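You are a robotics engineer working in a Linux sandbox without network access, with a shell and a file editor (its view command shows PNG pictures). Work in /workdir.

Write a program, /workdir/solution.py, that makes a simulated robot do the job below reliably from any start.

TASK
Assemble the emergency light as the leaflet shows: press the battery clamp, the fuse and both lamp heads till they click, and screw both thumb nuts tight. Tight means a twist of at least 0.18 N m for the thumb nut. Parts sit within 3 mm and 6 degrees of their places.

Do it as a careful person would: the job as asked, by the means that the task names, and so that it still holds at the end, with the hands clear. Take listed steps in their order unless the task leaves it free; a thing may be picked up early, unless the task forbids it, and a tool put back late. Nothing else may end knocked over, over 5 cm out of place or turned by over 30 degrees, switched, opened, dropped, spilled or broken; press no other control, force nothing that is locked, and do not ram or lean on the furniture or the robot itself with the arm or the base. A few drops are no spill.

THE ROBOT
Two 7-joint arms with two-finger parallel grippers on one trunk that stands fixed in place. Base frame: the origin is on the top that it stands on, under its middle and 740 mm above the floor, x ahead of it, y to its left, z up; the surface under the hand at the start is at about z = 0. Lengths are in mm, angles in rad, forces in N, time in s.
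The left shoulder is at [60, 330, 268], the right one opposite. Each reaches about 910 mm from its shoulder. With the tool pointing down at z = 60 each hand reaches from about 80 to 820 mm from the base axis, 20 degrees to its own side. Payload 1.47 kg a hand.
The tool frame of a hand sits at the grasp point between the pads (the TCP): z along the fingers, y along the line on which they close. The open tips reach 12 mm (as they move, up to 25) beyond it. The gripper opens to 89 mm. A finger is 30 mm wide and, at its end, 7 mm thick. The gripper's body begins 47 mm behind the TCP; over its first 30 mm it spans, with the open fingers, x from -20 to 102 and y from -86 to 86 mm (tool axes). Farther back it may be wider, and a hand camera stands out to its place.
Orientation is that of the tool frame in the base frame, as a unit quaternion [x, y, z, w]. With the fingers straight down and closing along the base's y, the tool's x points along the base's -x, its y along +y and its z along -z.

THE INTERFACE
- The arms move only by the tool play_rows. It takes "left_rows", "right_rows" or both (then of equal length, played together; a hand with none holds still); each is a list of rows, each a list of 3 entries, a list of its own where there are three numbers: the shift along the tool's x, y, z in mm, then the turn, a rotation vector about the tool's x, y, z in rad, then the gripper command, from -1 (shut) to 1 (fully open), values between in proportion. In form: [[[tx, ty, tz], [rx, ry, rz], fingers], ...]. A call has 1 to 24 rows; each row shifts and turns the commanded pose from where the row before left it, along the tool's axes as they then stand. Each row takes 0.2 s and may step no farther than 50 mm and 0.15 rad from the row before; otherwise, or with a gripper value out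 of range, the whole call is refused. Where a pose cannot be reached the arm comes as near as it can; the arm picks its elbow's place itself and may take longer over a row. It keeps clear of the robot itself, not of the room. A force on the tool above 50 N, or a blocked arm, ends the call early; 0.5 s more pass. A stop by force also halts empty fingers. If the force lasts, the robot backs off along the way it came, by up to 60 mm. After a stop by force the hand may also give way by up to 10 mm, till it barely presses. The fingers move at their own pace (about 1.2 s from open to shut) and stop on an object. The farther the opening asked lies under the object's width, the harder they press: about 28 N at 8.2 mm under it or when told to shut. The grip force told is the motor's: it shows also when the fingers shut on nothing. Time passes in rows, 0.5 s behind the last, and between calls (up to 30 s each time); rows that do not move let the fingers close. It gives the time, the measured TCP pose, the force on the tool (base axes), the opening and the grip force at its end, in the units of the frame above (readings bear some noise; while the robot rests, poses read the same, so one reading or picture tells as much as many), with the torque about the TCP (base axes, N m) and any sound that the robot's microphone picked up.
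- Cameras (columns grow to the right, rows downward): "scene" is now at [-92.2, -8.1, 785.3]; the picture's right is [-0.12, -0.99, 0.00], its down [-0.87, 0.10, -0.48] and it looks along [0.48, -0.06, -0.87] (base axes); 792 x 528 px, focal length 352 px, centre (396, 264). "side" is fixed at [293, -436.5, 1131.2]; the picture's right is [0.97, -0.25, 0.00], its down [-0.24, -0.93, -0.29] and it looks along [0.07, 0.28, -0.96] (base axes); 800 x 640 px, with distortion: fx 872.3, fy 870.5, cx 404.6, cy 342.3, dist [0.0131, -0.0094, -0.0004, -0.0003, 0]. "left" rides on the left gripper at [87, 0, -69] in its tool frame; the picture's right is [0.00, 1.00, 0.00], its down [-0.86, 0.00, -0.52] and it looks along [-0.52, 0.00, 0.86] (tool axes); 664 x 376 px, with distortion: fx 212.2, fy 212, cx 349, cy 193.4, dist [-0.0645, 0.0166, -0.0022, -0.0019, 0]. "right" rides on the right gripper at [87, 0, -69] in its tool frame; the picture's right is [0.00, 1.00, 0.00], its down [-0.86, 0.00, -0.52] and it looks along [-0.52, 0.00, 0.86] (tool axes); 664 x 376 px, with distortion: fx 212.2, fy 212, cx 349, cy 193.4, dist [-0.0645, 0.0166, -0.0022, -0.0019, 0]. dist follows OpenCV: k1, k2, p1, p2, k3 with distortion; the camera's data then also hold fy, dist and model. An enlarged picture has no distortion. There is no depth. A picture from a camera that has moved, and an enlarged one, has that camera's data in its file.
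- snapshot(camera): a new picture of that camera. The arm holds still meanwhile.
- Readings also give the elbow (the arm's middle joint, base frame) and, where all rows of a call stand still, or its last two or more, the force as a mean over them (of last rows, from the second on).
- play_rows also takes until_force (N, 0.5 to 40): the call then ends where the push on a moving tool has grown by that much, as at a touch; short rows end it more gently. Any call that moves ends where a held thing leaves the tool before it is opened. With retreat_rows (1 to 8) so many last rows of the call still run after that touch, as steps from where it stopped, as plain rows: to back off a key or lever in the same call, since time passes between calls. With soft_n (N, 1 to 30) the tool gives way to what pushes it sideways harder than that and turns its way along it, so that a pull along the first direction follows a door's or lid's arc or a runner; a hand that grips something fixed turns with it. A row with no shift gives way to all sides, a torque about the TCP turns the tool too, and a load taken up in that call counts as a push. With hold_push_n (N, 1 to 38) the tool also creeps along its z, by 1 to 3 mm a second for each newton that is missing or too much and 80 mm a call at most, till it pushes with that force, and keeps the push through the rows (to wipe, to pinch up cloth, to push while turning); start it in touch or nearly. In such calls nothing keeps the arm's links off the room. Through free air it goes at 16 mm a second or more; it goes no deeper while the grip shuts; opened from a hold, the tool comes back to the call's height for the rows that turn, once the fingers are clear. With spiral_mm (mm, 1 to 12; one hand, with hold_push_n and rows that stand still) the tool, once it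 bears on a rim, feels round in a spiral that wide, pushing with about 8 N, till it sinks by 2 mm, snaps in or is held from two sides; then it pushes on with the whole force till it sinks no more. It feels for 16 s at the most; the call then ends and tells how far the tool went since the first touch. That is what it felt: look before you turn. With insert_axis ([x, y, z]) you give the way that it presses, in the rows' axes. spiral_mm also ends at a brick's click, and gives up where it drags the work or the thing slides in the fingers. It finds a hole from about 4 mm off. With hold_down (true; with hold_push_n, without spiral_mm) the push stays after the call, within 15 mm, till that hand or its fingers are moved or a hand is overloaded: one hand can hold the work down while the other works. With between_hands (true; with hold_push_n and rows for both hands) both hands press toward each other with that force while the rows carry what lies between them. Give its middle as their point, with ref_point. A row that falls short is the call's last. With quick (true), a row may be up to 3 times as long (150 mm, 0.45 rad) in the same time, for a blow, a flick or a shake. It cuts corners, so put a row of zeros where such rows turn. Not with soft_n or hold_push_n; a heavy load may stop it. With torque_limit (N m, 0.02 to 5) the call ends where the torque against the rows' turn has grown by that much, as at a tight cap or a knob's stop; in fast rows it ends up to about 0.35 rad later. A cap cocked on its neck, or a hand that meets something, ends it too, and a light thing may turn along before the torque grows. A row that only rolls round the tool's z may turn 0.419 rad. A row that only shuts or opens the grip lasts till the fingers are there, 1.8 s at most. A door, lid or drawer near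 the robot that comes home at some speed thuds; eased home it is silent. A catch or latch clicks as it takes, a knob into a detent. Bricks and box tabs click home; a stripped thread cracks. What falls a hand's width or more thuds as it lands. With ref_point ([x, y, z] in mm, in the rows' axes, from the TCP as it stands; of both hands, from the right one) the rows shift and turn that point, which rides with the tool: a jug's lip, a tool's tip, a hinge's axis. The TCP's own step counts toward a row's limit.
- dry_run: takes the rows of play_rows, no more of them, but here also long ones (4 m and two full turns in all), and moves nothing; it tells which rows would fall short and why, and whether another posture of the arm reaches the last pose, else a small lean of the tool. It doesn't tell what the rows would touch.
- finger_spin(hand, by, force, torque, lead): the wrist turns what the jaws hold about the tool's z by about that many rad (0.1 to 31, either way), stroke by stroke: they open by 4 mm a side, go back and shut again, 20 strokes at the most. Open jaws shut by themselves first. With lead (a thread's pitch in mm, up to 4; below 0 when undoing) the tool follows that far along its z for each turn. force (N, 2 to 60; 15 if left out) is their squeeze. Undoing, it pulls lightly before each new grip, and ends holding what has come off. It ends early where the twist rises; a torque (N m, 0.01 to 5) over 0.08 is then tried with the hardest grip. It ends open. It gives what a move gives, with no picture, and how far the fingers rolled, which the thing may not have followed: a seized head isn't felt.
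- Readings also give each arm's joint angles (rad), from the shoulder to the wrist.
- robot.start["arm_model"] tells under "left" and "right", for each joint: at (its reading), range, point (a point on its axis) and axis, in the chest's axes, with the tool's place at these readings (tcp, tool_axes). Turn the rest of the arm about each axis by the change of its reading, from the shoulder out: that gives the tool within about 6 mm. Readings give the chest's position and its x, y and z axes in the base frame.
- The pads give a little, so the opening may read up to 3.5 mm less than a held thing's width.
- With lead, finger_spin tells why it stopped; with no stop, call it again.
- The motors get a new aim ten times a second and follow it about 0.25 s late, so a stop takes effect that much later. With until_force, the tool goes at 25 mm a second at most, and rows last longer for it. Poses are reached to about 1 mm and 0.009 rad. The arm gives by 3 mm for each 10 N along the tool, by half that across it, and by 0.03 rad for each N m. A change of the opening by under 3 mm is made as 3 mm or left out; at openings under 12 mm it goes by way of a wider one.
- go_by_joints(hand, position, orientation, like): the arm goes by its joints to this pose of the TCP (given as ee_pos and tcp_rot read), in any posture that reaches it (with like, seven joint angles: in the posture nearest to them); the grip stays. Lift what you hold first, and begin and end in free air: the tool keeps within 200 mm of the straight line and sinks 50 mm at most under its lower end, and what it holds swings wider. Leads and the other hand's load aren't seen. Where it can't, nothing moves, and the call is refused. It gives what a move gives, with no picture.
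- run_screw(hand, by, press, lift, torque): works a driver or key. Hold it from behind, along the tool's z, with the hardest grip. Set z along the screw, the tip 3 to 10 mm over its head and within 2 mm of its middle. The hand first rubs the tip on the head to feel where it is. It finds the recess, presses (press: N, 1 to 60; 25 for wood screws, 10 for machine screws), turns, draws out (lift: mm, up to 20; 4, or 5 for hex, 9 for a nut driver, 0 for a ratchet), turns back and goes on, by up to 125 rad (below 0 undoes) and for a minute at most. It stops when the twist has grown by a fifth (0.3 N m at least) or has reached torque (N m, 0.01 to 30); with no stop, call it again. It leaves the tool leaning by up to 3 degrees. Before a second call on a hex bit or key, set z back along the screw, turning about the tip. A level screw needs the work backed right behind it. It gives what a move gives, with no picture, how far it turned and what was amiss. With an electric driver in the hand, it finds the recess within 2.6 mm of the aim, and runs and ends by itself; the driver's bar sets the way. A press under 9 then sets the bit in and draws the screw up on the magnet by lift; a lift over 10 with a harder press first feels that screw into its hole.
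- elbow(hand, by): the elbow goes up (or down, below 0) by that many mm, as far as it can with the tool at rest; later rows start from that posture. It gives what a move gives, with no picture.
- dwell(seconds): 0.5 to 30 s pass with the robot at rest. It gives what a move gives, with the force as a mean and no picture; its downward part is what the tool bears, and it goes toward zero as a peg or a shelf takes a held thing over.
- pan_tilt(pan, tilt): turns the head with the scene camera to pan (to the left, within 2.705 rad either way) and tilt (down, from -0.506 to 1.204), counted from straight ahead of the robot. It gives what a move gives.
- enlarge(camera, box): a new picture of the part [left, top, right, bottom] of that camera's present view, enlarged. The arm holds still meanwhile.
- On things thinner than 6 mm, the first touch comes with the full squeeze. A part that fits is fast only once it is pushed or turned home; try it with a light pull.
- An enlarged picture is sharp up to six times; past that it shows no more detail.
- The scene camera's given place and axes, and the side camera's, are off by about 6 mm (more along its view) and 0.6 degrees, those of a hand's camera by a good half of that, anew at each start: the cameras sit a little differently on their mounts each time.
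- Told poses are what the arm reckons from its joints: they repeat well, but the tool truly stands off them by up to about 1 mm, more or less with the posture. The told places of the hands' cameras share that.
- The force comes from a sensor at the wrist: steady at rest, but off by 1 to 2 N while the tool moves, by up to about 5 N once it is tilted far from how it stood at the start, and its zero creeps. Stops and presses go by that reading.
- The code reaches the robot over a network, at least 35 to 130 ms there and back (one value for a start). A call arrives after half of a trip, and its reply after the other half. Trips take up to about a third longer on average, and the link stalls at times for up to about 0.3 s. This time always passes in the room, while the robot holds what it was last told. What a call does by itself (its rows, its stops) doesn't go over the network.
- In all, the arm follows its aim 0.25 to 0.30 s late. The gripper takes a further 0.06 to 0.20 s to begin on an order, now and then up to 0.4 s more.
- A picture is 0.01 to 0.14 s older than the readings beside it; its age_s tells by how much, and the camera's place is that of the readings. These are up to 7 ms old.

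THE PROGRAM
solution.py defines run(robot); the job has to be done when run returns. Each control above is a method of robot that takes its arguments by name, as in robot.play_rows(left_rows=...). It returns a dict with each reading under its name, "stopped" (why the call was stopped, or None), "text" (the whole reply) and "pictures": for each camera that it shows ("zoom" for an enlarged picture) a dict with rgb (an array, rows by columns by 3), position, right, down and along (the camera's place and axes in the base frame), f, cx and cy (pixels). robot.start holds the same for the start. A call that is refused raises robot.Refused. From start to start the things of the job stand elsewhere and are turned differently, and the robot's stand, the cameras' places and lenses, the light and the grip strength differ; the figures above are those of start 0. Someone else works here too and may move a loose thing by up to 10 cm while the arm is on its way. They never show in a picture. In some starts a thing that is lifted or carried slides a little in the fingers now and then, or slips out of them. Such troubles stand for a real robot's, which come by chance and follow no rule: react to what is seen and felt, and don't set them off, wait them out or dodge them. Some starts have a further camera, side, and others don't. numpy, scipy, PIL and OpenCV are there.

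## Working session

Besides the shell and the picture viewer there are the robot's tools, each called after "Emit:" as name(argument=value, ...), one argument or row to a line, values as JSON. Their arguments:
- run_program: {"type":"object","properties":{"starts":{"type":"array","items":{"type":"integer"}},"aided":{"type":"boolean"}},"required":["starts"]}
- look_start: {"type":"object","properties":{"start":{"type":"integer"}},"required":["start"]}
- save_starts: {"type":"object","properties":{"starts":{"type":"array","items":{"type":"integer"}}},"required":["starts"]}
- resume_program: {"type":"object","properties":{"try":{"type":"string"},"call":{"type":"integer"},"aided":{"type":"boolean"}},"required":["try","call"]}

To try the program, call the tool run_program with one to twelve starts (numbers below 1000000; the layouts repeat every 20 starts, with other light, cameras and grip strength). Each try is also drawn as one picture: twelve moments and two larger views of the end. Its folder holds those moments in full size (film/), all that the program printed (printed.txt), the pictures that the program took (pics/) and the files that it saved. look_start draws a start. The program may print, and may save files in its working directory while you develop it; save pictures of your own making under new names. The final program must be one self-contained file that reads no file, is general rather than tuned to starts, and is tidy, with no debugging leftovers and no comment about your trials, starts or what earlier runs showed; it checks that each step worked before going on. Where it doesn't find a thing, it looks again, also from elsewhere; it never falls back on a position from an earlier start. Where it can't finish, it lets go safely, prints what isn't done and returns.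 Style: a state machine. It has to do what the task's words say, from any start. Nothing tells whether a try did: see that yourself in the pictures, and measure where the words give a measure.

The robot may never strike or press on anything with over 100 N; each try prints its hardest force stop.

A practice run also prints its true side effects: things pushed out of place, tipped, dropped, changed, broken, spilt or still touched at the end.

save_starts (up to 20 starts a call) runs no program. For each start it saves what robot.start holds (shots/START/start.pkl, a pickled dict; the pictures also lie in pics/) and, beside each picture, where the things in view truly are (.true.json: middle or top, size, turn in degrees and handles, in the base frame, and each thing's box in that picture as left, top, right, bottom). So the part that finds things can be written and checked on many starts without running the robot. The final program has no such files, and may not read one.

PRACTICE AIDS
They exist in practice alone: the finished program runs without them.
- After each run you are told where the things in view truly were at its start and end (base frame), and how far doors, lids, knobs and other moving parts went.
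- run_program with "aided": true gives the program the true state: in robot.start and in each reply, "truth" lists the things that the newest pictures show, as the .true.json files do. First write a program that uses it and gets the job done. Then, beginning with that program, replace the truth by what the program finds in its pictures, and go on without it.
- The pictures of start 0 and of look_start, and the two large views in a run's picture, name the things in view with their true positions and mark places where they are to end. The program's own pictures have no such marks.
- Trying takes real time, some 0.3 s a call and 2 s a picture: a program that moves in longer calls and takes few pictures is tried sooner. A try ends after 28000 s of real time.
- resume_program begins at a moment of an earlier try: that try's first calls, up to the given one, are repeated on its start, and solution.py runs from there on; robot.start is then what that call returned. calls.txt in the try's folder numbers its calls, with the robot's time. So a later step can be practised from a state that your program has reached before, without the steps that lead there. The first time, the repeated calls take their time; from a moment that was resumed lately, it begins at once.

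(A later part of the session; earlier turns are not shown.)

```bash
cd /workdir && cat src/p20_view.py src/p25_fit.py
```

```text
# ---------------------------------------------------------------- pictures

class View:
    """One picture, the pose of its camera and the things known to stand in the way."""

    def __init__(self, picture, correction=None, blockers=()):
        self.rgb = np.asarray(picture["rgb"])
        self.h, self.w = self.rgb.shape[:2]
        axes = np.array([picture["right"], picture["down"], picture["along"]], float).T
        self.told = pose(picture["position"], Rotation.from_matrix(axes).as_matrix())
        self.T = self.told if correction is None else self.told @ correction
        self.f = np.array([picture["f"], picture.get("fy", picture["f"])], float)
        self.c = np.array([picture["cx"], picture["cy"]], float) - 0.5
        self.dist = picture.get("dist")
        self.blockers = list(blockers)
        self._smooth, self._fields = {}, {}

    @property
    def eye(self):
        return self.T[:3, 3]

    def pixels(self, Q):
        """Pixels of points given in the camera's frame."""
        z = np.maximum(Q[..., 2], 1.0)
        x, y = Q[..., 0] / z, Q[..., 1] / z
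        if self.dist is not None:
            k1, k2, p1, p2, k3 = self.dist
            r2 = np.minimum(x * x + y * y, 5.0)
            s = 1 + r2 * (k1 + r2 * (k2 + r2 * k3))
            x, y = (x * s + 2 * p1 * x * y + p2 * (r2 + 2 * x * x),
                    y * s + p1 * (r2 + 2 * y * y) + 2 * p2 * x * y)
        return np.stack([x, y], -1) * self.f + self.c

    def project(self, P):
        return self.pixels(apply(inv(self.T), P))

    def inside(self, uv, margin=2):
        return ((uv[..., 0] > margin) & (uv[..., 0] < self.w - 1 - margin)
                & (uv[..., 1] > margin) & (uv[..., 1] < self.h - 1 - margin))

    def scale(self, P):
        """Pixels per mm at a point."""
        return self.f[0] / max(20.0, float((np.asarray(P) - self.eye) @ self.T[:3, 2]))

    def smooth(self, sigma):
        if sigma not in self._smooth:
            self._smooth[sigma] = cv2.GaussianBlur(self.rgb.astype(np.float32), (0, 0), sigma)
        return self._smooth[sigma]

    def field(self, sigma):
        if sigma not in self._fields:
            self._fields[sigma] = edge_field(self.smooth(sigma), sigma)
        return self._fields[sigma]

    def blocked(self, P, grow=1.0):
        hidden = np.zeros(len(P), bool)
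        for shape, T in self.blockers:
            back = inv(T)
            hidden |= shape.hides(apply(back, P), apply(back, self.eye), grow)
        return hidden

    def edges(self, shape, T):
        """The edges of a shape at pose T that show: points (its frame), pixels, normals, weights."""
        eye = apply(inv(T), self.eye)
        P, tangent, weight = shape.edges(eye)
        world = apply(T, P)
        uv = self.project(world)
        step = self.project(apply(T, P + 0.2 * tangent)) - uv
        normal = unit(step)[:, ::-1] * (1, -1)
        keep = (weight > 0) & self.inside(uv, 4) & ((world - self.eye) @ self.T[:3, 2] > 15)
        keep &= np.linalg.norm(step, axis=1) > 0.05 * self.scale(T[:3, 3])
        k = np.flatnonzero(keep)
        k = k[~shape.hides(P[k], eye, -0.35)]
        k = k[~self.blocked(world[k])]
        return SimpleNamespace(index=k, P=P[k], uv=uv[k], normal=normal[k], weight=weight[k])

    def find_edges(self, uv, normal, reach):
        """Offset along each normal to the likeliest edge within reach pixels, and its strength."""
        if len(uv) == 0:
            return np.zeros(0), np.zeros(0)
        step = max(0.5, reach / 12)
        n = int(math.ceil(reach / step)) + 2
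        s = np.arange(-n, n + 1) * step
        image = self.smooth(1.0 if reach < 10 else 1.5)
        tangent = normal[:, ::-1] * (1, -1)
        profile = 0
        for t in (-3.0, -1.5, 0.0, 1.5, 3.0):
            at = ((uv + t * tangent)[:, None] + s[None, :, None] * normal[:, None]).astype(np.float32)
            profile = profile + cv2.remap(image, at[..., 0], at[..., 1], cv2.INTER_LINEAR,
                                          borderMode=cv2.BORDER_REPLICATE) / 5
        level = 40 + (profile[:, 2:] + profile[:, :-2]).mean(2) / 2
        g = np.linalg.norm(profile[:, 2:] - profile[:, :-2], axis=2) / (2 * step) * np.sqrt(120 / level)
        left, middle, right, s = g[:, :-2], g[:, 1:-1], g[:, 2:], s[2:-2]
        merit = np.where((middle >= left) & (middle > right), np.sqrt(middle), 0) * np.exp(-(s / reach) ** 2)
        best, rows = merit.argmax(1), np.arange(len(uv))
        a, b, c = left[rows, best], middle[rows, best], right[rows, best]
        shift = np.clip((c - a) / np.maximum(2 * (2 * b - a - c), 1e-6), -0.5, 0.5)
        return s[best] + shift * step, np.where(merit[rows, best] > 0, b, 0.0)


def edge_field(image, sigma):
    """Direction of the colour edge at each pixel, as a doubled angle; length 1 at a clear edge."""
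    gx = cv2.Sobel(image, cv2.CV_32F, 1, 0, scale=1 / 8)
    gy = cv2.Sobel(image, cv2.CV_32F, 0, 1, scale=1 / 8)
    xx, xy, yy = (gx * gx).sum(2), (gx * gy).sum(2), (gy * gy).sum(2)
    floor = ((5 + 0.06 * image.mean(2)) / (sigma + 0.7)) ** 2
    return np.dstack([xx - yy, 2 * xy]) / (xx + yy + floor)[..., None]


def doubled(normal):
    return np.stack([normal[..., 0] ** 2 - normal[..., 1] ** 2, 2 * normal[..., 0] * normal[..., 1]], -1)


def agreement(view, shape, T, moves, sigma, most=260):
    """How well the picture's edges agree with the shape at each pose T @ move (1 at best)."""
    e = view.edges(shape, T)
    if len(e.P) < 8:
        return np.zeros(len(moves))
    k = np.unique(np.linspace(0, len(e.P) - 1, most).astype(int))
    P, want, weight = e.P[k], doubled(e.normal[k]), e.weight[k]
    field, scores = view.field(sigma), []
    for part in np.array_split(inv(view.T) @ T @ moves, 1 + len(moves) // 1500):
        Q = np.einsum("mij,nj->mni", part[:, :3, :3], P) + part[:, None, :3, 3]
        uv = view.pixels(Q).astype(np.float32)
        got = cv2.remap(field, uv[..., 0], uv[..., 1], cv2.INTER_LINEAR)
        scores.append(np.sum(got * want, -1) @ weight / weight.sum())
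    return np.concatenate(scores)


def grid(spans, steps):
    """All small moves (shift, rotation vector) on a grid of the given half widths."""
    axes = [np.linspace(-s, s, 2 * int(math.ceil(s / d)) + 1) if s > 0 else np.zeros(1)
            for s, d in zip(spans, steps)]
    v = np.stack(np.meshgrid(*axes, indexing="ij"), -1).reshape(-1, 6)
    moves = np.tile(np.eye(4), (len(v), 1, 1))
    moves[:, :3, 3], moves[:, :3, :3] = v[:, :3], Rotation.from_rotvec(v[:, 3:]).as_matrix()
    return moves


def colour_match(rgb, colour):
    """Likeness (0 to 1) of pixels to a named colour, lenient to brightness and colour cast."""
    hsv = cv2.cvtColor(np.asarray(rgb, np.float32) / 255, cv2.COLOR_RGB2HSV)
    hue, sat, val = hsv[..., 0], hsv[..., 1], hsv[..., 2]

    def ramp(x, zero, one):
        return np.clip((x - zero) / (one - zero), 0, 1)

    if colour == "black":
        return ramp(sat, 0.5, 0.3) * ramp(val, 0.65, 0.45)
    if colour == "grey":
        return ramp(sat, 0.4, 0.25)
    if colour == "white":
        return ramp(sat, 0.4, 0.25) * ramp(val, 0.25, 0.45)
    middle, spread, pale = {"orange": (22, 14, 0.5), "red": (358, 16, 0.4), "yellow": (52, 18, 0.3),
                            "green": (135, 45, 0.22), "blue": (222, 20, 0.55)}[colour]
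    return ramp(np.abs(wrap(hue - middle, 360)), 1.6 * spread, 0.8 * spread) * ramp(sat, pale - 0.18, pale)


def colour_at(view, thing, T):
    """How well the thing's telltale patch has its colour at pose T (1 where none of it shows)."""
    P = apply(T, thing.patch)
    uv = view.project(P)
    k = view.inside(uv) & ~view.blocked(P) & ~thing.shape.hides(
        np.array(thing.patch, float) + (0, 0, 1), apply(inv(T), view.eye), 0.0)
    if not k.any():
        return 1.0
    u, v = np.round(uv[k]).astype(int).T
    return float(colour_match(view.smooth(1.5)[v, u][None], thing.colour).mean())


def spot(view, thing, rest, region, count=3):
    """Best guesses (score, pose) for a thing lying at pose `rest` up to a level shift and turn."""
    cell = 2.0 if thing.size > 100 else 1.0
    pad = int(thing.size * 0.75 / cell) + 12
    x0, x1, y0, y1 = region
    nx, ny = int((x1 - x0) / cell), int((y1 - y0) / cell)
    X, Y = np.meshgrid(x0 + cell * np.arange(-pad, nx + pad), y0 + cell * np.arange(-pad, ny + pad))
    eye = apply(inv(rest), (0, 0, 5000))
    P, tangent, weight = thing.shape.edges(eye)
    k = (weight > 0) & ~thing.shape.hides(P, eye, -0.35)
    P, tangent, weight = apply(rest, P[k]), tangent[k] @ rest[:3, :3].T, weight[k]
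    k = np.flatnonzero(np.abs(tangent[:, 2]) < 0.6)
    k = k[np.unique(np.linspace(0, len(k) - 1, 90).astype(int))]
    P, normal, weight = P[k], unit(tangent[k, :2])[:, ::-1] * (1, -1), weight[k] / weight[k].sum()
    patch = apply(rest, thing.patch)

    def plan(z):
        uv = view.project(np.dstack([X, Y, np.full_like(X, z)])).astype(np.float32)
        return cv2.remap(view.smooth(0.6), uv[..., 0], uv[..., 1], cv2.INTER_LINEAR), view.inside(uv)

    fields, levels = {}, np.round(P[:, 2] / 3) * 3
    for z in np.unique(levels):
        image, seen = plan(P[levels == z, 2].mean())
        seen = cv2.erode(seen.astype(np.uint8), np.ones((7, 7), np.uint8))
        field = edge_field(cv2.GaussianBlur(image, (0, 0), 0.9), 0.9) * seen[..., None]
        fields[z] = [cv2.GaussianBlur(np.ascontiguousarray(field[..., i]), (0, 0), 0.7) for i in (0, 1)]
    colours = colour_match(plan(patch[:, 2].mean())[0], thing.colour)

    def window(image, p):
        i, j = pad + int(round(p[1] / cell)), pad + int(round(p[0] / cell))
        return image[i:i + ny, j:j + nx]

    upright = tilt_of(rest) < 0.1
    period = 2 * math.pi / thing.turns if upright and thing.turns else 0.0 if upright else 2 * math.pi
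    step = min(0.2, 4 * cell / thing.size)
    best, best_yaw = np.full((ny, nx), -1, np.float32), np.zeros((ny, nx), np.float32)
    for yaw in np.arange(0, period, step) if period else (0.0,):
        R = rot((0, 0, yaw))
        edge = np.zeros((ny, nx), np.float32)
        for p, d, w, z in zip(P @ R.T, doubled(normal @ R[:2, :2].T), weight, levels):
            for i in (0, 1):
                edge = cv2.scaleAdd(window(fields[z][i], p), float(w * d[i]), edge)
        score = edge * (0.25 + 0.75 * sum(window(colours, p) for p in patch @ R.T) / len(patch))
        best_yaw[score > best] = yaw
        best = np.maximum(best, score)
    guesses = []
    for _ in range(count):
        i, j = np.unravel_index(best.argmax(), best.shape)
        guesses.append((float(best[i, j]), flat(x0 + cell * j, y0 + cell * i, 0, best_yaw[i, j]) @ rest))
        cv2.circle(best, (int(j), int(i)), int(min(30, max(10, thing.size / 3)) / cell), -1, -1)
    return guesses


def fit(views, shape, T, frame, loose, start=None, reaches=(6, 4, 3)):
    """Fit a pose to the edges. It may differ from T by about `loose` (shift, turn) along and about
    the axes of `frame`. Gives the pose and the share of the shape's edges that were found."""
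    loose, local = np.maximum(np.array(loose, float), 1e-6), inv(frame) @ T
    x = np.zeros(6)
    if start is not None:
        D = inv(frame) @ start @ inv(local)
        x = np.r_[D[:3, 3], rotvec(D)]

    def at(x):
        return frame @ twist(x) @ local

    for reach in reaches:
        seen = []
        for view in views:
            e = view.edges(shape, at(x))
            offset, strength = view.find_edges(e.uv, e.normal, reach)
            k = strength > 1.8
            seen.append((view, e.P[k], e.uv[k] + offset[k, None] * e.normal[k], e.normal[k],
                         e.weight[k] * np.minimum(1, strength[k] / 6)))

        def misses(x):
            return np.concatenate([np.sum((v.project(apply(at(x), P)) - uv) * n, 1) for v, P, uv, n, _ in seen])

        weight = np.concatenate([s[4] for s in seen])
        r = misses(x)
        J = np.stack([(misses(x + d * np.eye(6)[i]) - r) / d for i, d in enumerate([0.01] * 3 + [1e-4] * 3)], 1)
        step = np.zeros(6)
        for width in (reach / 2, reach / 3, 1.0, 1.0, 1.0):
            w = weight / (1 + ((r + J @ step) / width) ** 2) ** 2 / 8
            step = -np.linalg.solve(J.T @ (J * w[:, None]) + np.diag(loose ** -2), J.T @ (w * r) + x / loose ** 2)
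        x = x + step
    found, total, count = 0.0, 1e-9, 0
    for view in views:
        e = view.edges(shape, at(x))
        offset, strength = view.find_edges(e.uv, e.normal, 4)
        near = np.abs(offset) < 0.9 + 0.12 * view.scale(T[:3, 3])
        found += e.weight @ (near * np.clip((strength - 1.5) / 2, 0, 1))
        total, count = total + e.weight.sum(), count + len(offset)
    return SimpleNamespace(T=at(x), share=found / total if count >= 12 else 0.0, count=count)


def search(view, shape, T, frame, spans, size, keep=3):
    """Poses near T (within `spans` along and about the axes of `frame`) that suit the picture best."""
    local, scale = inv(frame) @ T, view.scale(frame[:3, 3])
    lever = np.array([1, 1, 1] + [size / 2] * 3)
    spans = np.array(spans, float) * lever
    step = 2.0 / scale
    while np.prod(2 * np.ceil(spans / step) + 1) > 9000:
        step *= 1.15
    poses = [frame]
    while True:
        sigma = min((1.5, 2.5, 4.0, 6.0, 9.0, 14.0), key=lambda s: abs(s - 0.55 * step * scale))
        moves, scored = grid(spans / lever, step / lever), []
        for F in poses:
            scores = agreement(view, shape, F @ local, inv(local) @ moves @ local, sigma)
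            scored += [(scores[i], F @ moves[i]) for i in np.argsort(-scores)[:40]]
        poses = []
        for _, F in sorted(scored, key=lambda s: -s[0]):
            apart = (np.abs(np.r_[D[:3, 3], rotvec(D)] * lever).max() for D in (inv(G) @ F for G in poses))
            if len(poses) < keep and all(a > 1.5 * step for a in apart):
                poses.append(F)
        if step * scale < 3.0:
            return [F @ local for F in poses]
        spans, step = np.where(spans > 0, step, 0), step / 2


def locate(view, shape, T, frame, spans, loose, size):
    """Search around T, then fit; gives the best result."""
    return max((fit([view], shape, T, frame, loose, start) for start in search(view, shape, T, frame, spans, size)),
               key=lambda f: f.share)


def calibrate(views, poses):
    """Where a hand's camera truly sits, from views of the housing (seen at `poses`) from all round.
    Gives the correction to the camera's told pose, the housing's pose and the share of edges that fit."""
    loose = np.array([6, 6, 6, 0.02, 0.02, 0.02, 10, 10, 0.5, 0.002, 0.002, 0.05])
    T0, x = flat(*poses[0][:2, 3], 0, yaw_of(poses[0])), np.zeros(12)
    for reach in (3, 5, 3):
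        seen = []
        for view, T in zip(views, poses):
            e = view.edges(HOUSING.shape, T)
            offset, strength = view.find_edges(e.uv, e.normal, reach)
            k = strength > 2.5
            seen.append((view, e.P[k], e.uv[k] + offset[k, None] * e.normal[k], e.normal[k], np.sqrt(e.weight[k])))

        def misses(x):
            return np.concatenate([
                w * np.sum((v.pixels(apply(inv(v.told @ twist(x[:6])) @ T0 @ twist(x[6:]), P)) - uv) * n, 1)
                for v, P, uv, n, w in seen])

        for width in (10.0, 1.0):
            x = least_squares(lambda x: np.r_[misses(x) / 4, x / loose], x, x_scale=loose,
                              loss="soft_l1", f_scale=width / 4).x
        poses = [T0 @ twist(x[6:])] * len(views)
        for view in views:
            view.T = view.told @ twist(x[:6])
    return twist(x[:6]), poses[0], float(np.mean(np.abs(misses(x)) < 1.5))
```

```bash
cd /workdir && cat src/p30_hand.py dev/hooks.py dev/exp1.py
```

```text
# ---------------------------------------------------------------- arms

OPEN_GAP = 88.9
DOWN = np.diag([-1.0, 1.0, -1.0])


def pointing_down(x, y, z, yaw):
    """Tool pose with the fingers straight down; at yaw 0 the camera is on the robot's side."""
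    return pose((x, y, z), rot((0, 0, yaw)) @ DOWN)


def raised(T, height):
    return pose(T[:3, 3] + (0, 0, height), T[:3, :3])


class Kinematics:
    """Arm model, to choose postures that keep the elbow up and away from the walls beside the table."""

    def __init__(self, start, side):
        model = start["arm_model"][side]
        chest = np.array(start["chest position"], float)
        self.zero, self.range = np.array(model["at"]), np.array(model["range"])
        self.points, self.axes = np.array(model["point"]) + chest, unit(np.array(model["axis"]))
        self.tool = pose(np.array(model["tcp"]) + chest, np.array(model["tool_axes"]).T)
        self.sense = float(np.sign(self.axes[0, 2]))

    def forward(self, q):
        T = np.eye(4)
        for point, axis, angle in zip(self.points, self.axes, q - self.zero):
            R = rot(axis * angle)
            T = T @ pose(point - R @ point, R)
        return T @ self.tool

    def solve(self, T, swivel=0.0):
        """Joint angles for a pose with the upper arm's roll near `swivel`, or None if it is out of reach."""
        low, high = self.range[:, 0] + 0.05, self.range[:, 1] - 0.05
        low[3], low[2] = 0.62, -0.3
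        offset = T[:3, 3] - self.points[0]
        bearing = self.sense * math.atan2(offset[1], offset[0])
        roll = wrap(bearing - self.sense * yaw_of(T))

        def miss(q):
            got = self.forward(q)
            return np.r_[(got[:3, 3] - T[:3, 3]) / 100, rotvec(got[:3, :3] @ T[:3, :3].T), 0.01 * (q[2] - swivel)]

        for seed in (swivel, swivel + 0.8):
            guess = np.clip([bearing - 0.6 * seed, -0.1, seed, 2.2, 0.5 * seed, 0.9, roll], low, high)
            q = least_squares(miss, guess, bounds=(low, high), max_nfev=60).x
            if np.abs(miss(q)[:6]).max() < 0.005:
                return q
        return None


class Hand:
    """One arm with its gripper and camera. It keeps track of the commanded pose."""

    def __init__(self, robot, side, latest):
        self.robot, self.side, self.latest = robot, side, latest
        self.arm = Kinematics(robot.start, side)
        self.lens = View(robot.start["pictures"][side])
        self.mount = inv(self.pose) @ self.lens.told
        self.correction = np.eye(4)
        self.aim, self.fingers = self.pose, 1.0
        self.sounds = []

    def reading(self, name):
        return self.latest[self.side + "_" + name]

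    @property
    def pose(self):
        return pose(self.reading("ee_pos"), Rotation.from_quat(self.reading("tcp_rot")).as_matrix())

    @property
    def gap(self):
        return float(self.reading("finger_gap"))

    @property
    def force(self):
        return np.array(self.reading("wrist_force"), float)

    def note(self, reply):
        self.latest.update(reply)
        self.text = reply["text"]
        if reply["stopped"]:
            self.aim = self.pose
        return reply["stopped"]

    def play(self, poses, **options):
        """Go through poses, one a row. Gives the reason if the robot stopped early."""
        for first in range(0, len(poses), 24):
            rows = []
            for T in poses[first:first + 24]:
                step = inv(self.aim) @ T
                rows.append([step[:3, 3].tolist(), rotvec(step).tolist(), self.fingers])
                self.aim = T
            stopped = self.note(self.robot.play_rows(**{self.side + "_rows": rows}, **options))
            if stopped:
                return stopped
        return None

    def line(self, T, pace, ease=True, start=None):
        """Poses along a straight way to T, at most `pace` mm apart, slow at both ends."""
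        start = self.aim if start is None else start
        shift, turn = T[:3, 3] - start[:3, 3], rotvec(T[:3, :3] @ start[:3, :3].T)
        rows = max(np.linalg.norm(shift) / pace, np.linalg.norm(turn) / 0.13, 1e-3)
        steps = np.ones(int(math.ceil(rows)))
        if ease:
            steps = np.r_[0.4, steps[1:], 0.5, 0.2, 0.05] if rows > 1 else np.array([0.6, 0.3, 0.1])
        return [pose(start[:3, 3] + s * shift, rot(s * turn) @ start[:3, :3])
                for s in np.cumsum(steps) / steps.sum()]

    def move(self, T, pace=35.0, **options):
        return self.play(self.line(T, pace), **options)

    def travel(self, T, swivel=0.0):
        """A long move through free air that ends in a tidy posture."""
        q = self.arm.solve(T, swivel)
        if q is None:
            raise Trouble("the %s hand cannot reach %s" % (self.side, T[:3, 3].round()))
        self.aim = T
        return self.note(self.robot.go_by_joints(
            hand=self.side, position=T[:3, 3].tolist(), like=q.tolist(),
            orientation=Rotation.from_matrix(T[:3, :3]).as_quat().tolist()))

    def set_gap(self, gap):
        self.fingers = float(np.clip(2 * gap / OPEN_GAP - 1, -1, 1))
        self.play([self.aim])

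    def look(self, points, margin=0.0, blockers=()):
        """An enlarged picture that takes in these points and a margin (mm) around them."""
        self.lens.T = self.pose @ self.mount @ self.correction
        points = np.atleast_2d(points)
        uv = self.lens.project(points)
        size = np.array([self.lens.w, self.lens.h], float)
        pad = margin * max(self.lens.scale(p) for p in points)
        low, high = np.clip(uv.min(0) - pad, 0, size), np.clip(uv.max(0) + pad, 0, size)
        half = size / 2 * np.clip(((high - low) / size).max(), 1 / 6, 0.999)
        middle = np.clip((low + high) / 2, half, size - half)
        reply = self.robot.enlarge(camera=self.side, box=np.r_[middle - half, middle + half].tolist())
        view = View(reply["pictures"]["zoom"], self.correction, blockers)
        view.tool = view.told @ inv(self.mount)
        view.blockers.append((gripper_shape(self.gap), view.tool))
        return view


class Trouble(Exception):
    """A step did not go as it should."""


# ======== development hooks (not part of the final program)
import pickle as _pickle, json as _json, time as _time
from PIL import Image as _Image
np.set_printoptions(suppress=True, linewidth=200)
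_N=[0]; _CALLS=[0]
def fmt(T): return '%s r%s'%(T[:3,3].round(2).tolist(),rotvec(T).round(4).tolist())
def dump(tag,view,items=()):
    _N[0]+=1
    im=(255*(view.rgb/255.)**0.75).astype(np.uint8).copy()
    for sh,T in items:
        e=view.edges(sh,T); d,s=view.find_edges(e.uv,e.normal,4)
        for u,dd,ss in zip(e.uv,d,s):
            cv2.circle(im,(int(u[0]*16),int(u[1]*16)),14,(0,255,0) if (abs(dd)<1.6 and ss>2.5) else (255,0,255),-1,cv2.LINE_AA,4)
    name='d%03d_%s'%(_N[0],tag.replace(' ','-'))
    cv2.putText(im,name,(4,14),0,0.5,(255,255,0),1)
    _Image.fromarray(im).save(name+'.jpg',quality=88)
    meta=dict(pic=getattr(view,'picno',None),T=view.T,told=view.told,tool=getattr(view,'tool',None),gap=getattr(view,'gap',None),items=[T for _,T in items])
    _pickle.dump(meta,open(name+'.pkl','wb'))
class Spy:
    def __init__(s,robot): s._r=robot; s.start=robot.start; s.Refused=robot.Refused; s.verbose=True; s.pic=0
    def __getattr__(s,name):
        f=getattr(s._r,name)
        def call(**kw):
            _CALLS[0]+=1
            try: r=f(**kw)
            except s._r.Refused as e:
                print('   #%d %s REFUSED %s'%(_CALLS[0],name,e)); raise
            if name in ('enlarge','snapshot'): s.pic+=1; return r
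            if name=='dry_run': return r
            h=kw.get('hand') or ('left' if 'left_rows' in kw else 'right')
            opts={k:(round(v,2) if isinstance(v,float) else v) for k,v in kw.items() if k not in ('left_rows','right_rows','position','orientation','like','hand')}
            extra=[l for l in r['text'].split('\n') if not l.startswith(('time_s','left_','right_','chest','head pan','right joints allow','left joints allow'))]
            print('   #%d t%.0f %s %s%s p%s F%s M%s gap %s/%s el%s %s'%(_CALLS[0],r['time_s'],h[0],name.replace('play_rows','rows'),opts or '',r[h+'_ee_pos'],r[h+'_wrist_force'],r[h+'_moment'],r[h+'_finger_gap'],r[h+'_gripper_force'],[round(x) for x in r[h+'_elbow']],' | '.join(extra)))
            return r
        return call
def corners(T,sx,sy,z0,z1): return apply(T,[(a*sx/2,b*sy/2,z) for a in (-1,1) for b in (-1,1) for z in (z0,z1)])
def calib(h,H):
    views=[];poses=[]
    side=1 if h.side=='right' else -1
    for i,(yaw,dx,z) in enumerate([(90,0,150),(180,0,150),(270,0,150),(270,-60*side,130),(270,70*side,180)]):
        p=apply(H,(dx,0,z)); T=pointing_down(*p,yaw_of(H)+np.pi/2+side*np.radians(yaw))
        h.travel(T) if i==0 else h.move(T)
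        v=h.look(apply(H,(dx,0,20)),75)
        f=locate(v,HOUSING.shape,H,H@pose((dx,0,20)),(30,30,0,0,0,.06) if i==0 else (12,12,0,0,0,.02),(20,20,6,.02,.02,.1),200)
        print('cal',i,fmt(f.T),round(f.share,2)); views.append(v); poses.append(f.T)
        if i==0: H=flat(*f.T[:2,3],0,yaw_of(f.T))
    h.correction,H,sh=calibrate(views,poses); print('calibrated',h.side,fmt(h.correction),fmt(H),sh)
    dump('cal',views[2],[(HOUSING.shape,H)])
    return H
SEATS=[(BATTERY,(-40,0,6),16),(CLAMP,(-40,0,21.6),28),(BOARD,(41,0,12),8),(FUSE,(41,-16,17),7),(PLUNGER,(0,0,20),10),(COVER,(0,0,24),18),(NUT,(82,0,59),15),(NUT,(-82,0,59),15),(LAMP,(128,0,28),12),(LAMP,(-128,0,28),12)]
def run(robot):
    robot=Spy(robot); latest=dict(robot.start)
    L=Hand(robot,'left',latest); R=Hand(robot,'right',latest)
    sv=View(robot.start['pictures']['scene'])
    H=spot(sv,HOUSING,np.eye(4),(200,650,-250,520))[0][1]; C=spot(sv,COVER,np.eye(4),(200,650,-250,520))[0][1]
    R.travel(pointing_down(340,-300,310,np.radians(270)))
    H=calib(L,H)
    L.travel(pointing_down(330,360,300,np.radians(180)))
    H=calib(R,H)
    R.travel(pointing_down(360,-290,310,np.radians(270)))
    v=R.look(corners(flat(360,-290,0),380,380,0,40)); found={}
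    for th in (BATTERY,CLAMP,BOARD,FUSE,PLUNGER,NUT,LAMP):
        g=spot(v,th,flat(0,0,th.floors[0]),(170,560,-520,-60),4); print(th.name,[(round(s,2),T[:2,3].round().tolist()) for s,T in g]); found[th.name]=[T for s,T in g]
    dump('survey',v,[(th.shape,found[th.name][0]) for th in (BATTERY,CLAMP,BOARD,FUSE,PLUNGER,NUT,LAMP)])
    placed=[]
    for th,seat,way in SEATS[:NSTEP]:
        print('=====',th.name)
        h=L if th is COVER else R
        if th is COVER: R.travel(pointing_down(330,-300,250,np.radians(270))); P=C
        else: P=found[th.name].pop(0)
        want=0 if th is COVER else -np.pi/2
        def square(P):
            y=want if not th.turns else want+wrap(yaw_of(P)-want,2*np.pi/th.turns)
            return flat(*P[:3,3],y)
        P=square(P)
        G=pose((0,th.grip_y,th.top-th.depth+tip_reach(th.width)),rot((0,0,np.pi if th is COVER else 0))@DOWN)
        q=h.arm.solve(P@G); print('q',q.round(2))
        h.travel(raised(P@G,110),q[2]); h.set_gap(th.width+(18 if th is not FUSE else 14))
        v=h.look(corners(P,min(th.size,200),min(th.size,90),0,th.top),8 if th is not COVER else 25)
        f=locate(v,th.shape,P,P@pose((0,0,th.top)),(30,30,0,0,0,.06) if th is COVER else (4,4,0,0,0,.15 if th.turns else 0),(20,20,.7,.01,.01,.3 if th.turns else 0),th.size)
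        print('part',fmt(f.T),round(f.share,2),f.count,colour_at(v,th,f.T)); dump(th.name+' tray',v,[(th.shape,f.T)]); P=square(f.T)
        h.move(raised(P@G,th.depth+8)); h.play(h.line(P@G,4),until_force=6)
        h.set_gap(0)
        held=inv(h.pose)@P; 
        def inhand(held,tag):
            v=h.look(corners(h.pose@held,min(th.size,200),min(th.size,90),0,th.top),6)
            f=locate(v,th.shape,v.tool@held,v.tool@pose((0,0,15)),(3,1,3,0,.1 if th.size<100 else .02,0),(4,.5,4,.02,.2,.02),th.size)
            new=inv(v.tool)@f.T; print(tag,'off nominal',fmt(new@G),'share',round(f.share,2),f.count); dump(th.name+' '+tag,v,[(th.shape,f.T)]); return new
        inhand(held,'gripped')
        h.play(h.line(raised(h.aim,20),4)); h.move(raised(h.aim,110))
        held=inhand(held,'lifted')
        S=H@pose(seat); 
        h.travel(raised(S@inv(held),way+90))
        held=inhand(held,'carried')
        ref=[(t.shape,H@T) for t,T in placed]
        v=h.look(np.r_[corners(S,60,90,0,20),corners(H@pose((seat[0]+(70 if th is COVER else -70),0,0)),60,90,10,30)],0,ref+[(th.shape,h.pose@held)])
        f=locate(v,HOUSING.shape,H,S,(3,3,0,0,0,.02),(10,10,.7,.003,.003,.1),200); H=f.T
        print('housing',fmt(H),round(f.share,2),f.count); dump(th.name+' housing',v,[(HOUSING.shape,H)])
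        S=flat(*apply(H,seat),yaw_of(H)); goal=S@inv(held)
        h.move(raised(goal,way+12)); h.move(raised(goal,way+3),3)
        print('miss',fmt(inv(S)@h.pose@held))
        if th is NUT:
            h.play(h.line(goal,1,False),until_force=3); print('contact',fmt(inv(S)@h.pose@held))
            for k in range(4):
                h.note(robot.finger_spin(hand=h.side,by=31,force=15,torque=0.3,lead=1.0)); h.aim=h.pose
                if 'twist' in h.text and k>0: pass
                v=h.look(corners(S,40,40,0,20),10); dump('spin',v)
                if h.pose[2,3]-goal[2,3]<1: break
            h.fingers=2*h.gap/OPEN_GAP-1
        else:
            h.play(h.line(raised(goal,-3),1,False),until_force=5); print('contact',fmt(inv(S)@h.pose@held))
            if th in (CLAMP,FUSE,LAMP):
                for F in (15,25,36):
                    h.play([h.aim]*8,hold_push_n=F); h.aim=h.pose; print('pushed',F,fmt(inv(S)@h.pose@held))
            inhand(held,'seated')
            h.set_gap(th.width+9)
        h.move(raised(h.aim,30),8); h.move(raised(h.aim,70))
        v=h.look(corners(S,th.size+30,90,0,th.top),0,ref)
        f=locate(v,th.shape,S,S,(2,2,6,0,0,0),(2,2,5,.05,.05,.05 if th.turns else 0),th.size)
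        v.blockers.append((th.shape,f.T)); g=fit([v],HOUSING.shape,H,S,(3,3,.5,.002,.002,.05)); H=g.T; v.blockers.pop()
        print('placed',fmt(inv(H)@f.T),round(f.share,2),'housing',fmt(H),round(g.share,2)); dump(th.name+' placed',v,[(th.shape,f.T)])
        placed.append((th,pose(seat)))
        h.move(raised(h.aim,40))
        if th is COVER: L.travel(pointing_down(330,360,300,np.radians(180)))
NSTEP=10
```

```bash
cd /workdir && grep -n "=====" runs/005_start6/printed.txt; sed -n '/===== thumb nut/,$p' runs/005_start6/printed.txt | cut -c1-520 | grep -v "^part\|^gripped\|^q " | head -120
```

```text
33:===== battery
59:===== battery clamp
91:===== charger board
117:===== fuse
149:===== test plunger
175:===== cover
203:===== thumb nut
231:===== thumb nut
257:===== lamp head
289:===== lamp head
===== thumb nut
   #165 t269 r go_by_joints p[310.0, -153.8, 141.6] F[0.0, 0.1, 0.4] M[-0.01, 0.01, 0.01] gap 20.7/0.0 el[-5, -375, 555] stops so far: 1, the hardest at 50 N
   #166 t270 r rows p[310.0, -153.9, 141.8] F[0.0, 0.0, 0.1] M[0.01, 0.0, 0.01] gap 42.8/0.0 el[-5, -375, 555] stops so far: 1, the hardest at 50 N
   #168 t272 r rows p[309.6, -154.8, 50.8] F[-0.1, 0.1, 0.2] M[-0.01, -0.01, 0.01] gap 42.8/0.1 el[62, -328, 566] stops so far: 1, the hardest at 50 N
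   #169 t275 r rows{'until_force': 6} p[309.8, -155.1, 32.2] F[-0.2, 0.2, 0.3] M[-0.02, -0.03, 0.0] gap 42.8/0.1 el[80, -315, 565] stops so far: 1, the hardest at 50 N
   #170 t276 r rows p[309.8, -155.1, 32.3] F[-0.2, 0.1, 0.5] M[-0.01, -0.02, 0.0] gap 25.8/27.8 el[80, -315, 565] stops so far: 1, the hardest at 50 N
   #172 t279 r rows p[309.8, -155.1, 52.5] F[-0.2, 0.1, 0.0] M[-0.03, -0.02, 0.0] gap 25.8/28.3 el[60, -329, 566] stops so far: 1, the hardest at 50 N
   #173 t281 r rows p[309.9, -155.3, 162.6] F[-0.1, 0.0, -0.1] M[0.01, -0.01, 0.0] gap 25.8/27.9 el[-16, -381, 551] stops so far: 1, the hardest at 50 N
lifted off nominal [0.34, -0.33, -0.0] r[-0.0036, 0.0173, -0.0028] share 0.85 125
   #175 t284 r go_by_joints p[498.7, -1.9, 192.3] F[-0.2, 0.0, 0.2] M[0.0, -0.02, 0.0] gap 25.8/28.2 el[171, -251, 532] stops so far: 1, the hardest at 50 N
carried off nominal [0.73, -0.41, -0.43] r[-0.0043, 0.0224, -0.0029] share 0.86 122
housing [504.69, 79.49, -0.0] r[0.0001, 0.0009, -1.6486] 0.65 39
   #178 t286 r rows p[498.3, -3.1, 113.3] F[-0.1, -0.2, 0.0] M[0.04, -0.02, 0.0] gap 25.8/27.6 el[191, -238, 519] stops so far: 1, the hardest at 50 N
   #179 t288 r rows p[498.5, -3.1, 104.9] F[-0.1, 0.0, 0.0] M[0.01, 0.0, 0.01] gap 25.8/27.2 el[194, -236, 517] stops so far: 1, the hardest at 50 N
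miss [-0.03, -0.12, 18.48] r[0.0023, 0.0025, -0.0027]
   #180 t291 r rows{'until_force': 3} p[497.7, -2.6, 96.5] F[0.4, 1.8, -0.8] M[0.04, 0.01, 0.01] gap 25.8/27.8 el[197, -234, 514] stops so far: 1, the hardest at 50 N | stopped in row 11 (right hand): the force on the tool changed by as much as was asked; the commanded pose now lies on the row's line, as far along as the tool got
contact [-0.54, -0.96, 10.08] r[0.0022, 0.0054, -0.0027]
   #181 t358 r finger_spin{'by': 31, 'force': 15, 'torque': 0.3, 'lead': 1.0} p[498.7, -2.7, 94.6] F[-0.2, 0.1, 0.3] M[-0.02, -0.02, 0.0] gap 39.4/0.1 el[149, -166, 500] stops so far: 1, the hardest at 50 N | fingers rolled: 19.897 | strokes: 7
   #183 t422 r finger_spin{'by': 31, 'force': 15, 'torque': 0.3, 'lead': 1.0} p[499.2, -2.2, 93.2] F[-0.2, 0.1, 0.3] M[-0.01, -0.03, 0.01] gap 38.4/0.0 el[150, -164, 498] stops so far: 1, the hardest at 50 N | fingers rolled: 15.708 | strokes: 6
   #185 t467 r finger_spin{'by': 31, 'force': 15, 'torque': 0.3, 'lead': 1.0} p[498.9, -2.7, 92.2] F[-0.2, 0.1, 0.2] M[0.0, -0.03, 0.01] gap 38.4/0.0 el[188, -217, 512] stops so far: 1, the hardest at 50 N | fingers rolled: 6.702 | strokes: 5 | stopped: the twist at the wrist rose to the torque asked for
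   #187 t480 r finger_spin{'by': 31, 'force': 15, 'torque': 0.3, 'lead': 1.0} p[497.9, -2.9, 91.9] F[-0.2, 0.1, 0.2] M[-0.02, -0.02, -0.02] gap 38.4/0.0 el[187, -217, 512] stops so far: 1, the hardest at 50 N | fingers rolled: 0.017 | strokes: 2 | stopped: the twist at the wrist rose to the torque asked for
   #189 t482 r rows p[498.0, -3.3, 122.2] F[-0.3, 0.1, 0.3] M[-0.02, -0.05, -0.02] gap 38.4/0.1 el[179, -225, 520] stops so far: 1, the hardest at 50 N
   #190 t484 r rows p[498.6, -2.5, 191.5] F[-0.1, 0.1, 0.1] M[-0.03, 0.01, -0.01] gap 38.4/0.1 el[164, -240, 532] stops so far: 1, the hardest at 50 N
placed [81.95, 0.21, 59.33] r[-0.0025, 0.0046, -0.0021] 0.82 housing [504.79, 78.66, -0.0] r[0.0001, 0.0009, -1.6465] 1.0
   #192 t486 r rows p[498.4, -2.5, 231.7] F[0.1, 0.1, 0.0] M[-0.02, 0.03, -0.01] gap 38.4/0.1 el[158, -246, 536] stops so far: 1, the hardest at 50 N
===== thumb nut
   #193 t489 r go_by_joints p[310.0, -225.2, 141.7] F[-0.1, 0.2, 0.2] M[-0.03, -0.01, 0.01] gap 38.4/0.1 el[-52, -378, 539] stops so far: 1, the hardest at 50 N
   #194 t490 r rows p[310.1, -225.0, 141.9] F[-0.2, 0.0, 0.3] M[-0.01, -0.03, 0.01] gap 43.5/0.0 el[-52, -378, 539] stops so far: 1, the hardest at 50 N
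   #196 t492 r rows p[309.6, -224.8, 50.8] F[-0.2, 0.1, 0.1] M[-0.03, -0.03, -0.01] gap 43.5/0.1 el[29, -344, 564] stops so far: 1, the hardest at 50 N
   #197 t494 r rows{'until_force': 6} p[309.9, -224.6, 31.4] F[-0.3, 0.0, 0.5] M[0.0, -0.03, -0.01] gap 43.5/0.1 el[54, -333, 566] stops so far: 1, the hardest at 50 N
   #198 t496 r rows p[309.9, -224.6, 31.5] F[-0.2, -0.1, 0.4] M[0.0, -0.02, -0.01] gap 25.8/28.6 el[54, -333, 566] stops so far: 1, the hardest at 50 N
   #200 t499 r rows p[310.0, -224.8, 52.2] F[-0.3, 0.1, 0.5] M[-0.03, -0.03, -0.01] gap 25.8/28.1 el[27, -345, 564] stops so far: 1, the hardest at 50 N
   #201 t501 r rows p[310.0, -225.1, 162.1] F[-0.4, -0.1, 0.1] M[0.02, -0.05, -0.02] gap 25.8/27.7 el[-62, -384, 534] stops so far: 1, the hardest at 50 N
lifted off nominal [0.17, -0.28, -1.0] r[0.001, 0.0194, 0.0001] share 0.83 124
   #203 t504 r go_by_joints p[511.5, 160.8, 191.2] F[-0.1, -0.1, 0.0] M[0.0, -0.01, -0.01] gap 25.8/27.5 el[227, -154, 440] stops so far: 1, the hardest at 50 N
carried off nominal [-0.05, -0.33, -0.67] r[0.0009, 0.0096, 0.0001] share 0.92 122
housing [504.91, 79.14, -0.01] r[0.0001, 0.0009, -1.647] 0.86 39
   #206 t507 r rows p[510.9, 160.5, 113.1] F[-0.1, 0.1, 0.3] M[-0.03, -0.02, 0.0] gap 25.8/28.2 el[231, -151, 433] stops so far: 1, the hardest at 50 N
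   #207 t509 r rows p[511.2, 160.8, 104.2] F[-0.4, 0.1, 0.3] M[-0.03, -0.05, -0.01] gap 25.8/28.2 el[233, -150, 430] stops so far: 1, the hardest at 50 N
miss [0.07, -0.24, 17.94] r[0.0023, 0.0013, -0.0046]
   #208 t512 r rows{'until_force': 3} p[511.0, 161.1, 92.6] F[-0.3, 0.2, 0.6] M[-0.01, -0.02, -0.01] gap 25.8/28.2 el[234, -148, 427] stops so far: 1, the hardest at 50 N | stopped in row 14 (right hand): the force on the tool changed by as much as was asked; the commanded pose now lies on the row's line, as far along as the tool got
contact [-0.21, -0.46, 6.34] r[0.0023, 0.0013, -0.0046]
   #209 t578 r finger_spin{'by': 31, 'force': 15, 'torque': 0.3, 'lead': 1.0} p[511.1, 160.7, 89.3] F[-0.1, 0.0, 0.4] M[-0.02, -0.01, -0.02] gap 38.8/0.1 el[202, -117, 419] stops so far: 1, the hardest at 50 N | fingers rolled: 19.373 | strokes: 7
   #211 t642 r finger_spin{'by': 31, 'force': 15, 'torque': 0.3, 'lead': 1.0} p[511.6, 162.6, 86.3] F[-0.1, 0.3, 0.3] M[-0.04, 0.0, 0.0] gap 38.8/0.1 el[205, -118, 418] stops so far: 1, the hardest at 50 N | fingers rolled: 15.708 | strokes: 6
   #213 t644 r rows p[511.9, 161.9, 116.7] F[-0.2, 0.0, 0.1] M[0.0, -0.04, -0.01] gap 38.8/0.1 el[203, -122, 426] stops so far: 1, the hardest at 50 N
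   #214 t646 r rows p[511.8, 161.7, 186.2] F[-0.5, 0.0, 0.3] M[0.01, -0.07, -0.01] gap 38.8/0.1 el[203, -131, 437] stops so far: 1, the hardest at 50 N
placed [-82.36, 0.08, 58.81] r[0.0008, 0.0098, 0.0013] 0.87 housing [504.59, 78.78, -0.02] r[0.0001, 0.0009, -1.6483] 0.89
   #216 t648 r rows p[512.4, 161.6, 225.6] F[-0.3, 0.0, 0.5] M[0.01, -0.04, 0.0] gap 38.8/0.0 el[208, -132, 434] stops so far: 1, the hardest at 50 N
===== lamp head
   #217 t654 r go_by_joints p[463.4, -245.0, 176.1] F[-0.4, 0.2, 0.2] M[-0.03, -0.07, 0.0] gap 38.8/0.0 el[75, -327, 565] stops so far: 1, the hardest at 50 N
   #218 t655 r rows p[463.4, -245.0, 176.0] F[-0.2, 0.1, 0.1] M[-0.01, -0.04, 0.0] gap 70.0/0.0 el[75, -327, 565] stops so far: 1, the hardest at 50 N
   #220 t657 r rows p[463.1, -244.8, 90.8] F[-0.3, -0.1, 0.1] M[0.02, -0.02, 0.0] gap 70.0/0.0 el[122, -317, 559] stops so far: 1, the hardest at 50 N
   #221 t660 r rows{'until_force': 6} p[463.2, -244.9, 66.1] F[-0.3, 0.3, 0.3] M[-0.04, -0.05, 0.0] gap 70.0/0.0 el[140, -313, 554] stops so far: 1, the hardest at 50 N
   #222 t662 r rows p[463.3, -244.8, 66.3] F[-0.2, 0.2, 0.7] M[-0.03, -0.02, 0.0] gap 52.0/26.8 el[140, -313, 554] stops so far: 1, the hardest at 50 N
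   #224 t664 r rows p[463.2, -244.8, 86.5] F[-0.1, 0.0, -0.3] M[0.01, -0.02, 0.01] gap 52.0/27.2 el[125, -316, 558] stops so far: 1, the hardest at 50 N
   #225 t666 r rows p[463.1, -245.0, 197.1] F[-0.2, 0.0, -0.4] M[-0.01, -0.03, -0.02] gap 52.0/27.4 el[67, -329, 566] stops so far: 1, the hardest at 50 N
lifted off nominal [-0.81, -0.39, 0.27] r[-0.0021, -0.0084, 0.0014] share 0.96 222
   #227 t669 r go_by_joints p[495.0, -49.1, 193.2] F[-0.3, 0.1, -0.3] M[-0.02, -0.05, -0.01] gap 52.0/27.0 el[150, -273, 546] stops so far: 1, the hardest at 50 N
carried off nominal [-0.8, -0.41, 0.26] r[-0.0023, -0.0058, 0.0014] share 0.9 219
housing [504.94, 79.03, -0.03] r[0.0001, 0.0009, -1.6497] 0.83 31
   #230 t672 r rows p[495.3, -48.0, 115.0] F[-0.4, 0.0, -0.5] M[0.02, -0.05, -0.01] gap 52.0/26.9 el[175, -258, 533] stops so far: 1, the hardest at 50 N
   #231 t674 r rows p[495.7, -47.4, 105.6] F[-0.2, -0.1, 0.0] M[0.01, -0.03, -0.01] gap 52.0/27.0 el[179, -256, 531] stops so far: 1, the hardest at 50 N
miss [-0.6, 0.27, 15.14] r[-0.0008, 0.0025, -0.0003]
   #232 t677 r rows{'until_force': 5} p[495.2, -48.1, 97.8] F[-0.2, 0.0, 0.0] M[-0.01, 0.0, 0.0] gap 52.0/27.3 el[182, -255, 529] stops so far: 1, the hardest at 50 N | stopped in row 11 (right hand): the force on the tool changed by as much as was asked; the commanded pose now lies on the row's line, as far along as the tool got
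contact [0.23, -0.26, 7.34] r[-0.0022, 0.0011, -0.0003]
   #233 t679 r rows{'hold_push_n': 15} p[495.5, -47.6, 88.0] F[-7.3, -5.2, 14.4] M[-0.13, 0.18, 0.0] gap 52.0/27.4 el[187, -252, 526] stops so far: 1, the hardest at 50 N
pushed 15 [-0.29, -0.17, -2.45] r[-0.005, 0.0009, -0.0003]
   #234 t682 r rows{'hold_push_n': 25} p[495.9, -46.3, 87.1] F[-10.4, -6.5, 24.4] M[-0.17, 0.35, -0.03] gap 52.0/27.1 el[188, -251, 525] stops so far: 1, the hardest at 50 N
pushed 25 [-1.79, 0.12, -3.36] r[-0.0051, 0.0038, -0.0003]
   #235 t684 r rows{'hold_push_n': 36} p[495.6, -44.8, 76.7] F[-12.5, -6.0, 29.1] M[-0.11, 0.25, 0.02] gap 51.7/26.3 el[191, -249, 523] heard: snap | stops so far: 1, the hardest at 50 N
pushed 36 [-3.55, 0.13, -13.76] r[0.0018, 0.0083, 0.0025]
seated off nominal [-3.82, -0.48, -2.92] r[-0.0022, 0.0782, 0.0016] share 0.32 219
   #237 t686 r rows p[495.2, -45.5, 76.5] F[-0.1, 0.1, 0.2] M[0.0, -0.01, -0.01] gap 61.2/0.0 el[190, -250, 524] stops so far: 1, the hardest at 50 N
   #238 t688 r rows p[495.4, -47.6, 90.3] F[-0.2, 0.2, 0.4] M[-0.03, -0.03, 0.0] gap 61.2/0.1 el[186, -254, 527] stops so far: 1, the hardest at 50 N
   #239 t690 r rows p[495.9, -46.2, 160.2] F[-0.3, 0.1, 0.1] M[-0.01, -0.05, -0.02] gap 61.2/0.0 el[161, -268, 541] stops so far: 1, the hardest at 50 N
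placed [128.27, 0.13, 24.5] r[0.0009, 0.0002, 0.0005] 0.93 housing [505.05, 79.05, -0.03] r[0.0001, 0.0009, -1.6502] 0.98
   #241 t692 r rows p[495.6, -45.8, 199.9] F[-0.1, 0.3, 0.1] M[-0.04, -0.02, -0.01] gap 61.2/0.0 el[151, -274, 546] stops so far: 1, the hardest at 50 N
===== lamp head
   #242 t694 r go_by_joints p[462.9, -159.8, 177.1] F[-0.3, 0.3, 0.3] M[-0.04, -0.04, -0.01] gap 61.2/0.0 el[96, -315, 563] stops so far: 1, the hardest at 50 N
   #243 t696 r rows p[462.9, -159.8, 176.1] F[-0.1, -0.2, 0.3] M[0.04, -0.02, 0.0] gap 70.4/0.0 el[96, -315, 563] stops so far: 1, the hardest at 50 N
   #245 t698 r rows p[463.1, -160.3, 90.7] F[-0.5, 0.0, 0.5] M[0.0, -0.07, 0.01] gap 70.0/0.0 el[138, -297, 553] stops so far: 1, the hardest at 50 N
   #246 t701 r rows{'until_force': 6} p[462.5, -160.1, 66.3] F[-0.1, -0.1, 0.2] M[0.02, -0.01, 0.01] gap 70.0/0.1 el[152, -291, 548] stops so far: 1, the hardest at 50 N
   #247 t703 r rows p[462.5, -160.1, 66.5] F[-0.2, 0.0, 0.4] M[0.0, -0.01, 0.01] gap 52.0/26.4 el[152, -291, 548] stops so far: 1, the hardest at 50 N
   #249 t706 r rows p[463.1, -160.4, 86.7] F[-0.3, 0.1, -0.3] M[0.0, -0.04, -0.01] gap 52.0/26.7 el[140, -296, 553] stops so far: 1, the hardest at 50 N
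   #250 t708 r rows p[463.4, -160.0, 196.5] F[-0.2, 0.3, -0.4] M[-0.04, -0.02, -0.01] gap 52.0/27.0 el[89, -317, 564] stops so far: 1, the hardest at 50 N
lifted off nominal [-0.33, -0.35, 0.38] r[-0.0034, -0.0055, 0.0025] share 0.95 228
Traceback (most recent call last):
  File "solution.py", line 895, in run
    h.travel(raised(S@inv(held),way+90))
    ~~~~~~~~^^^^^^^^^^^^^^^^^^^^^^^^^^^^
  File "solution.py", line 772, in travel
    raise Trouble("the %s hand cannot reach %s" % (self.side, T[:3, 3].round()))
<run_path>.Trouble: the right hand cannot reach [516. 207. 193.]
```

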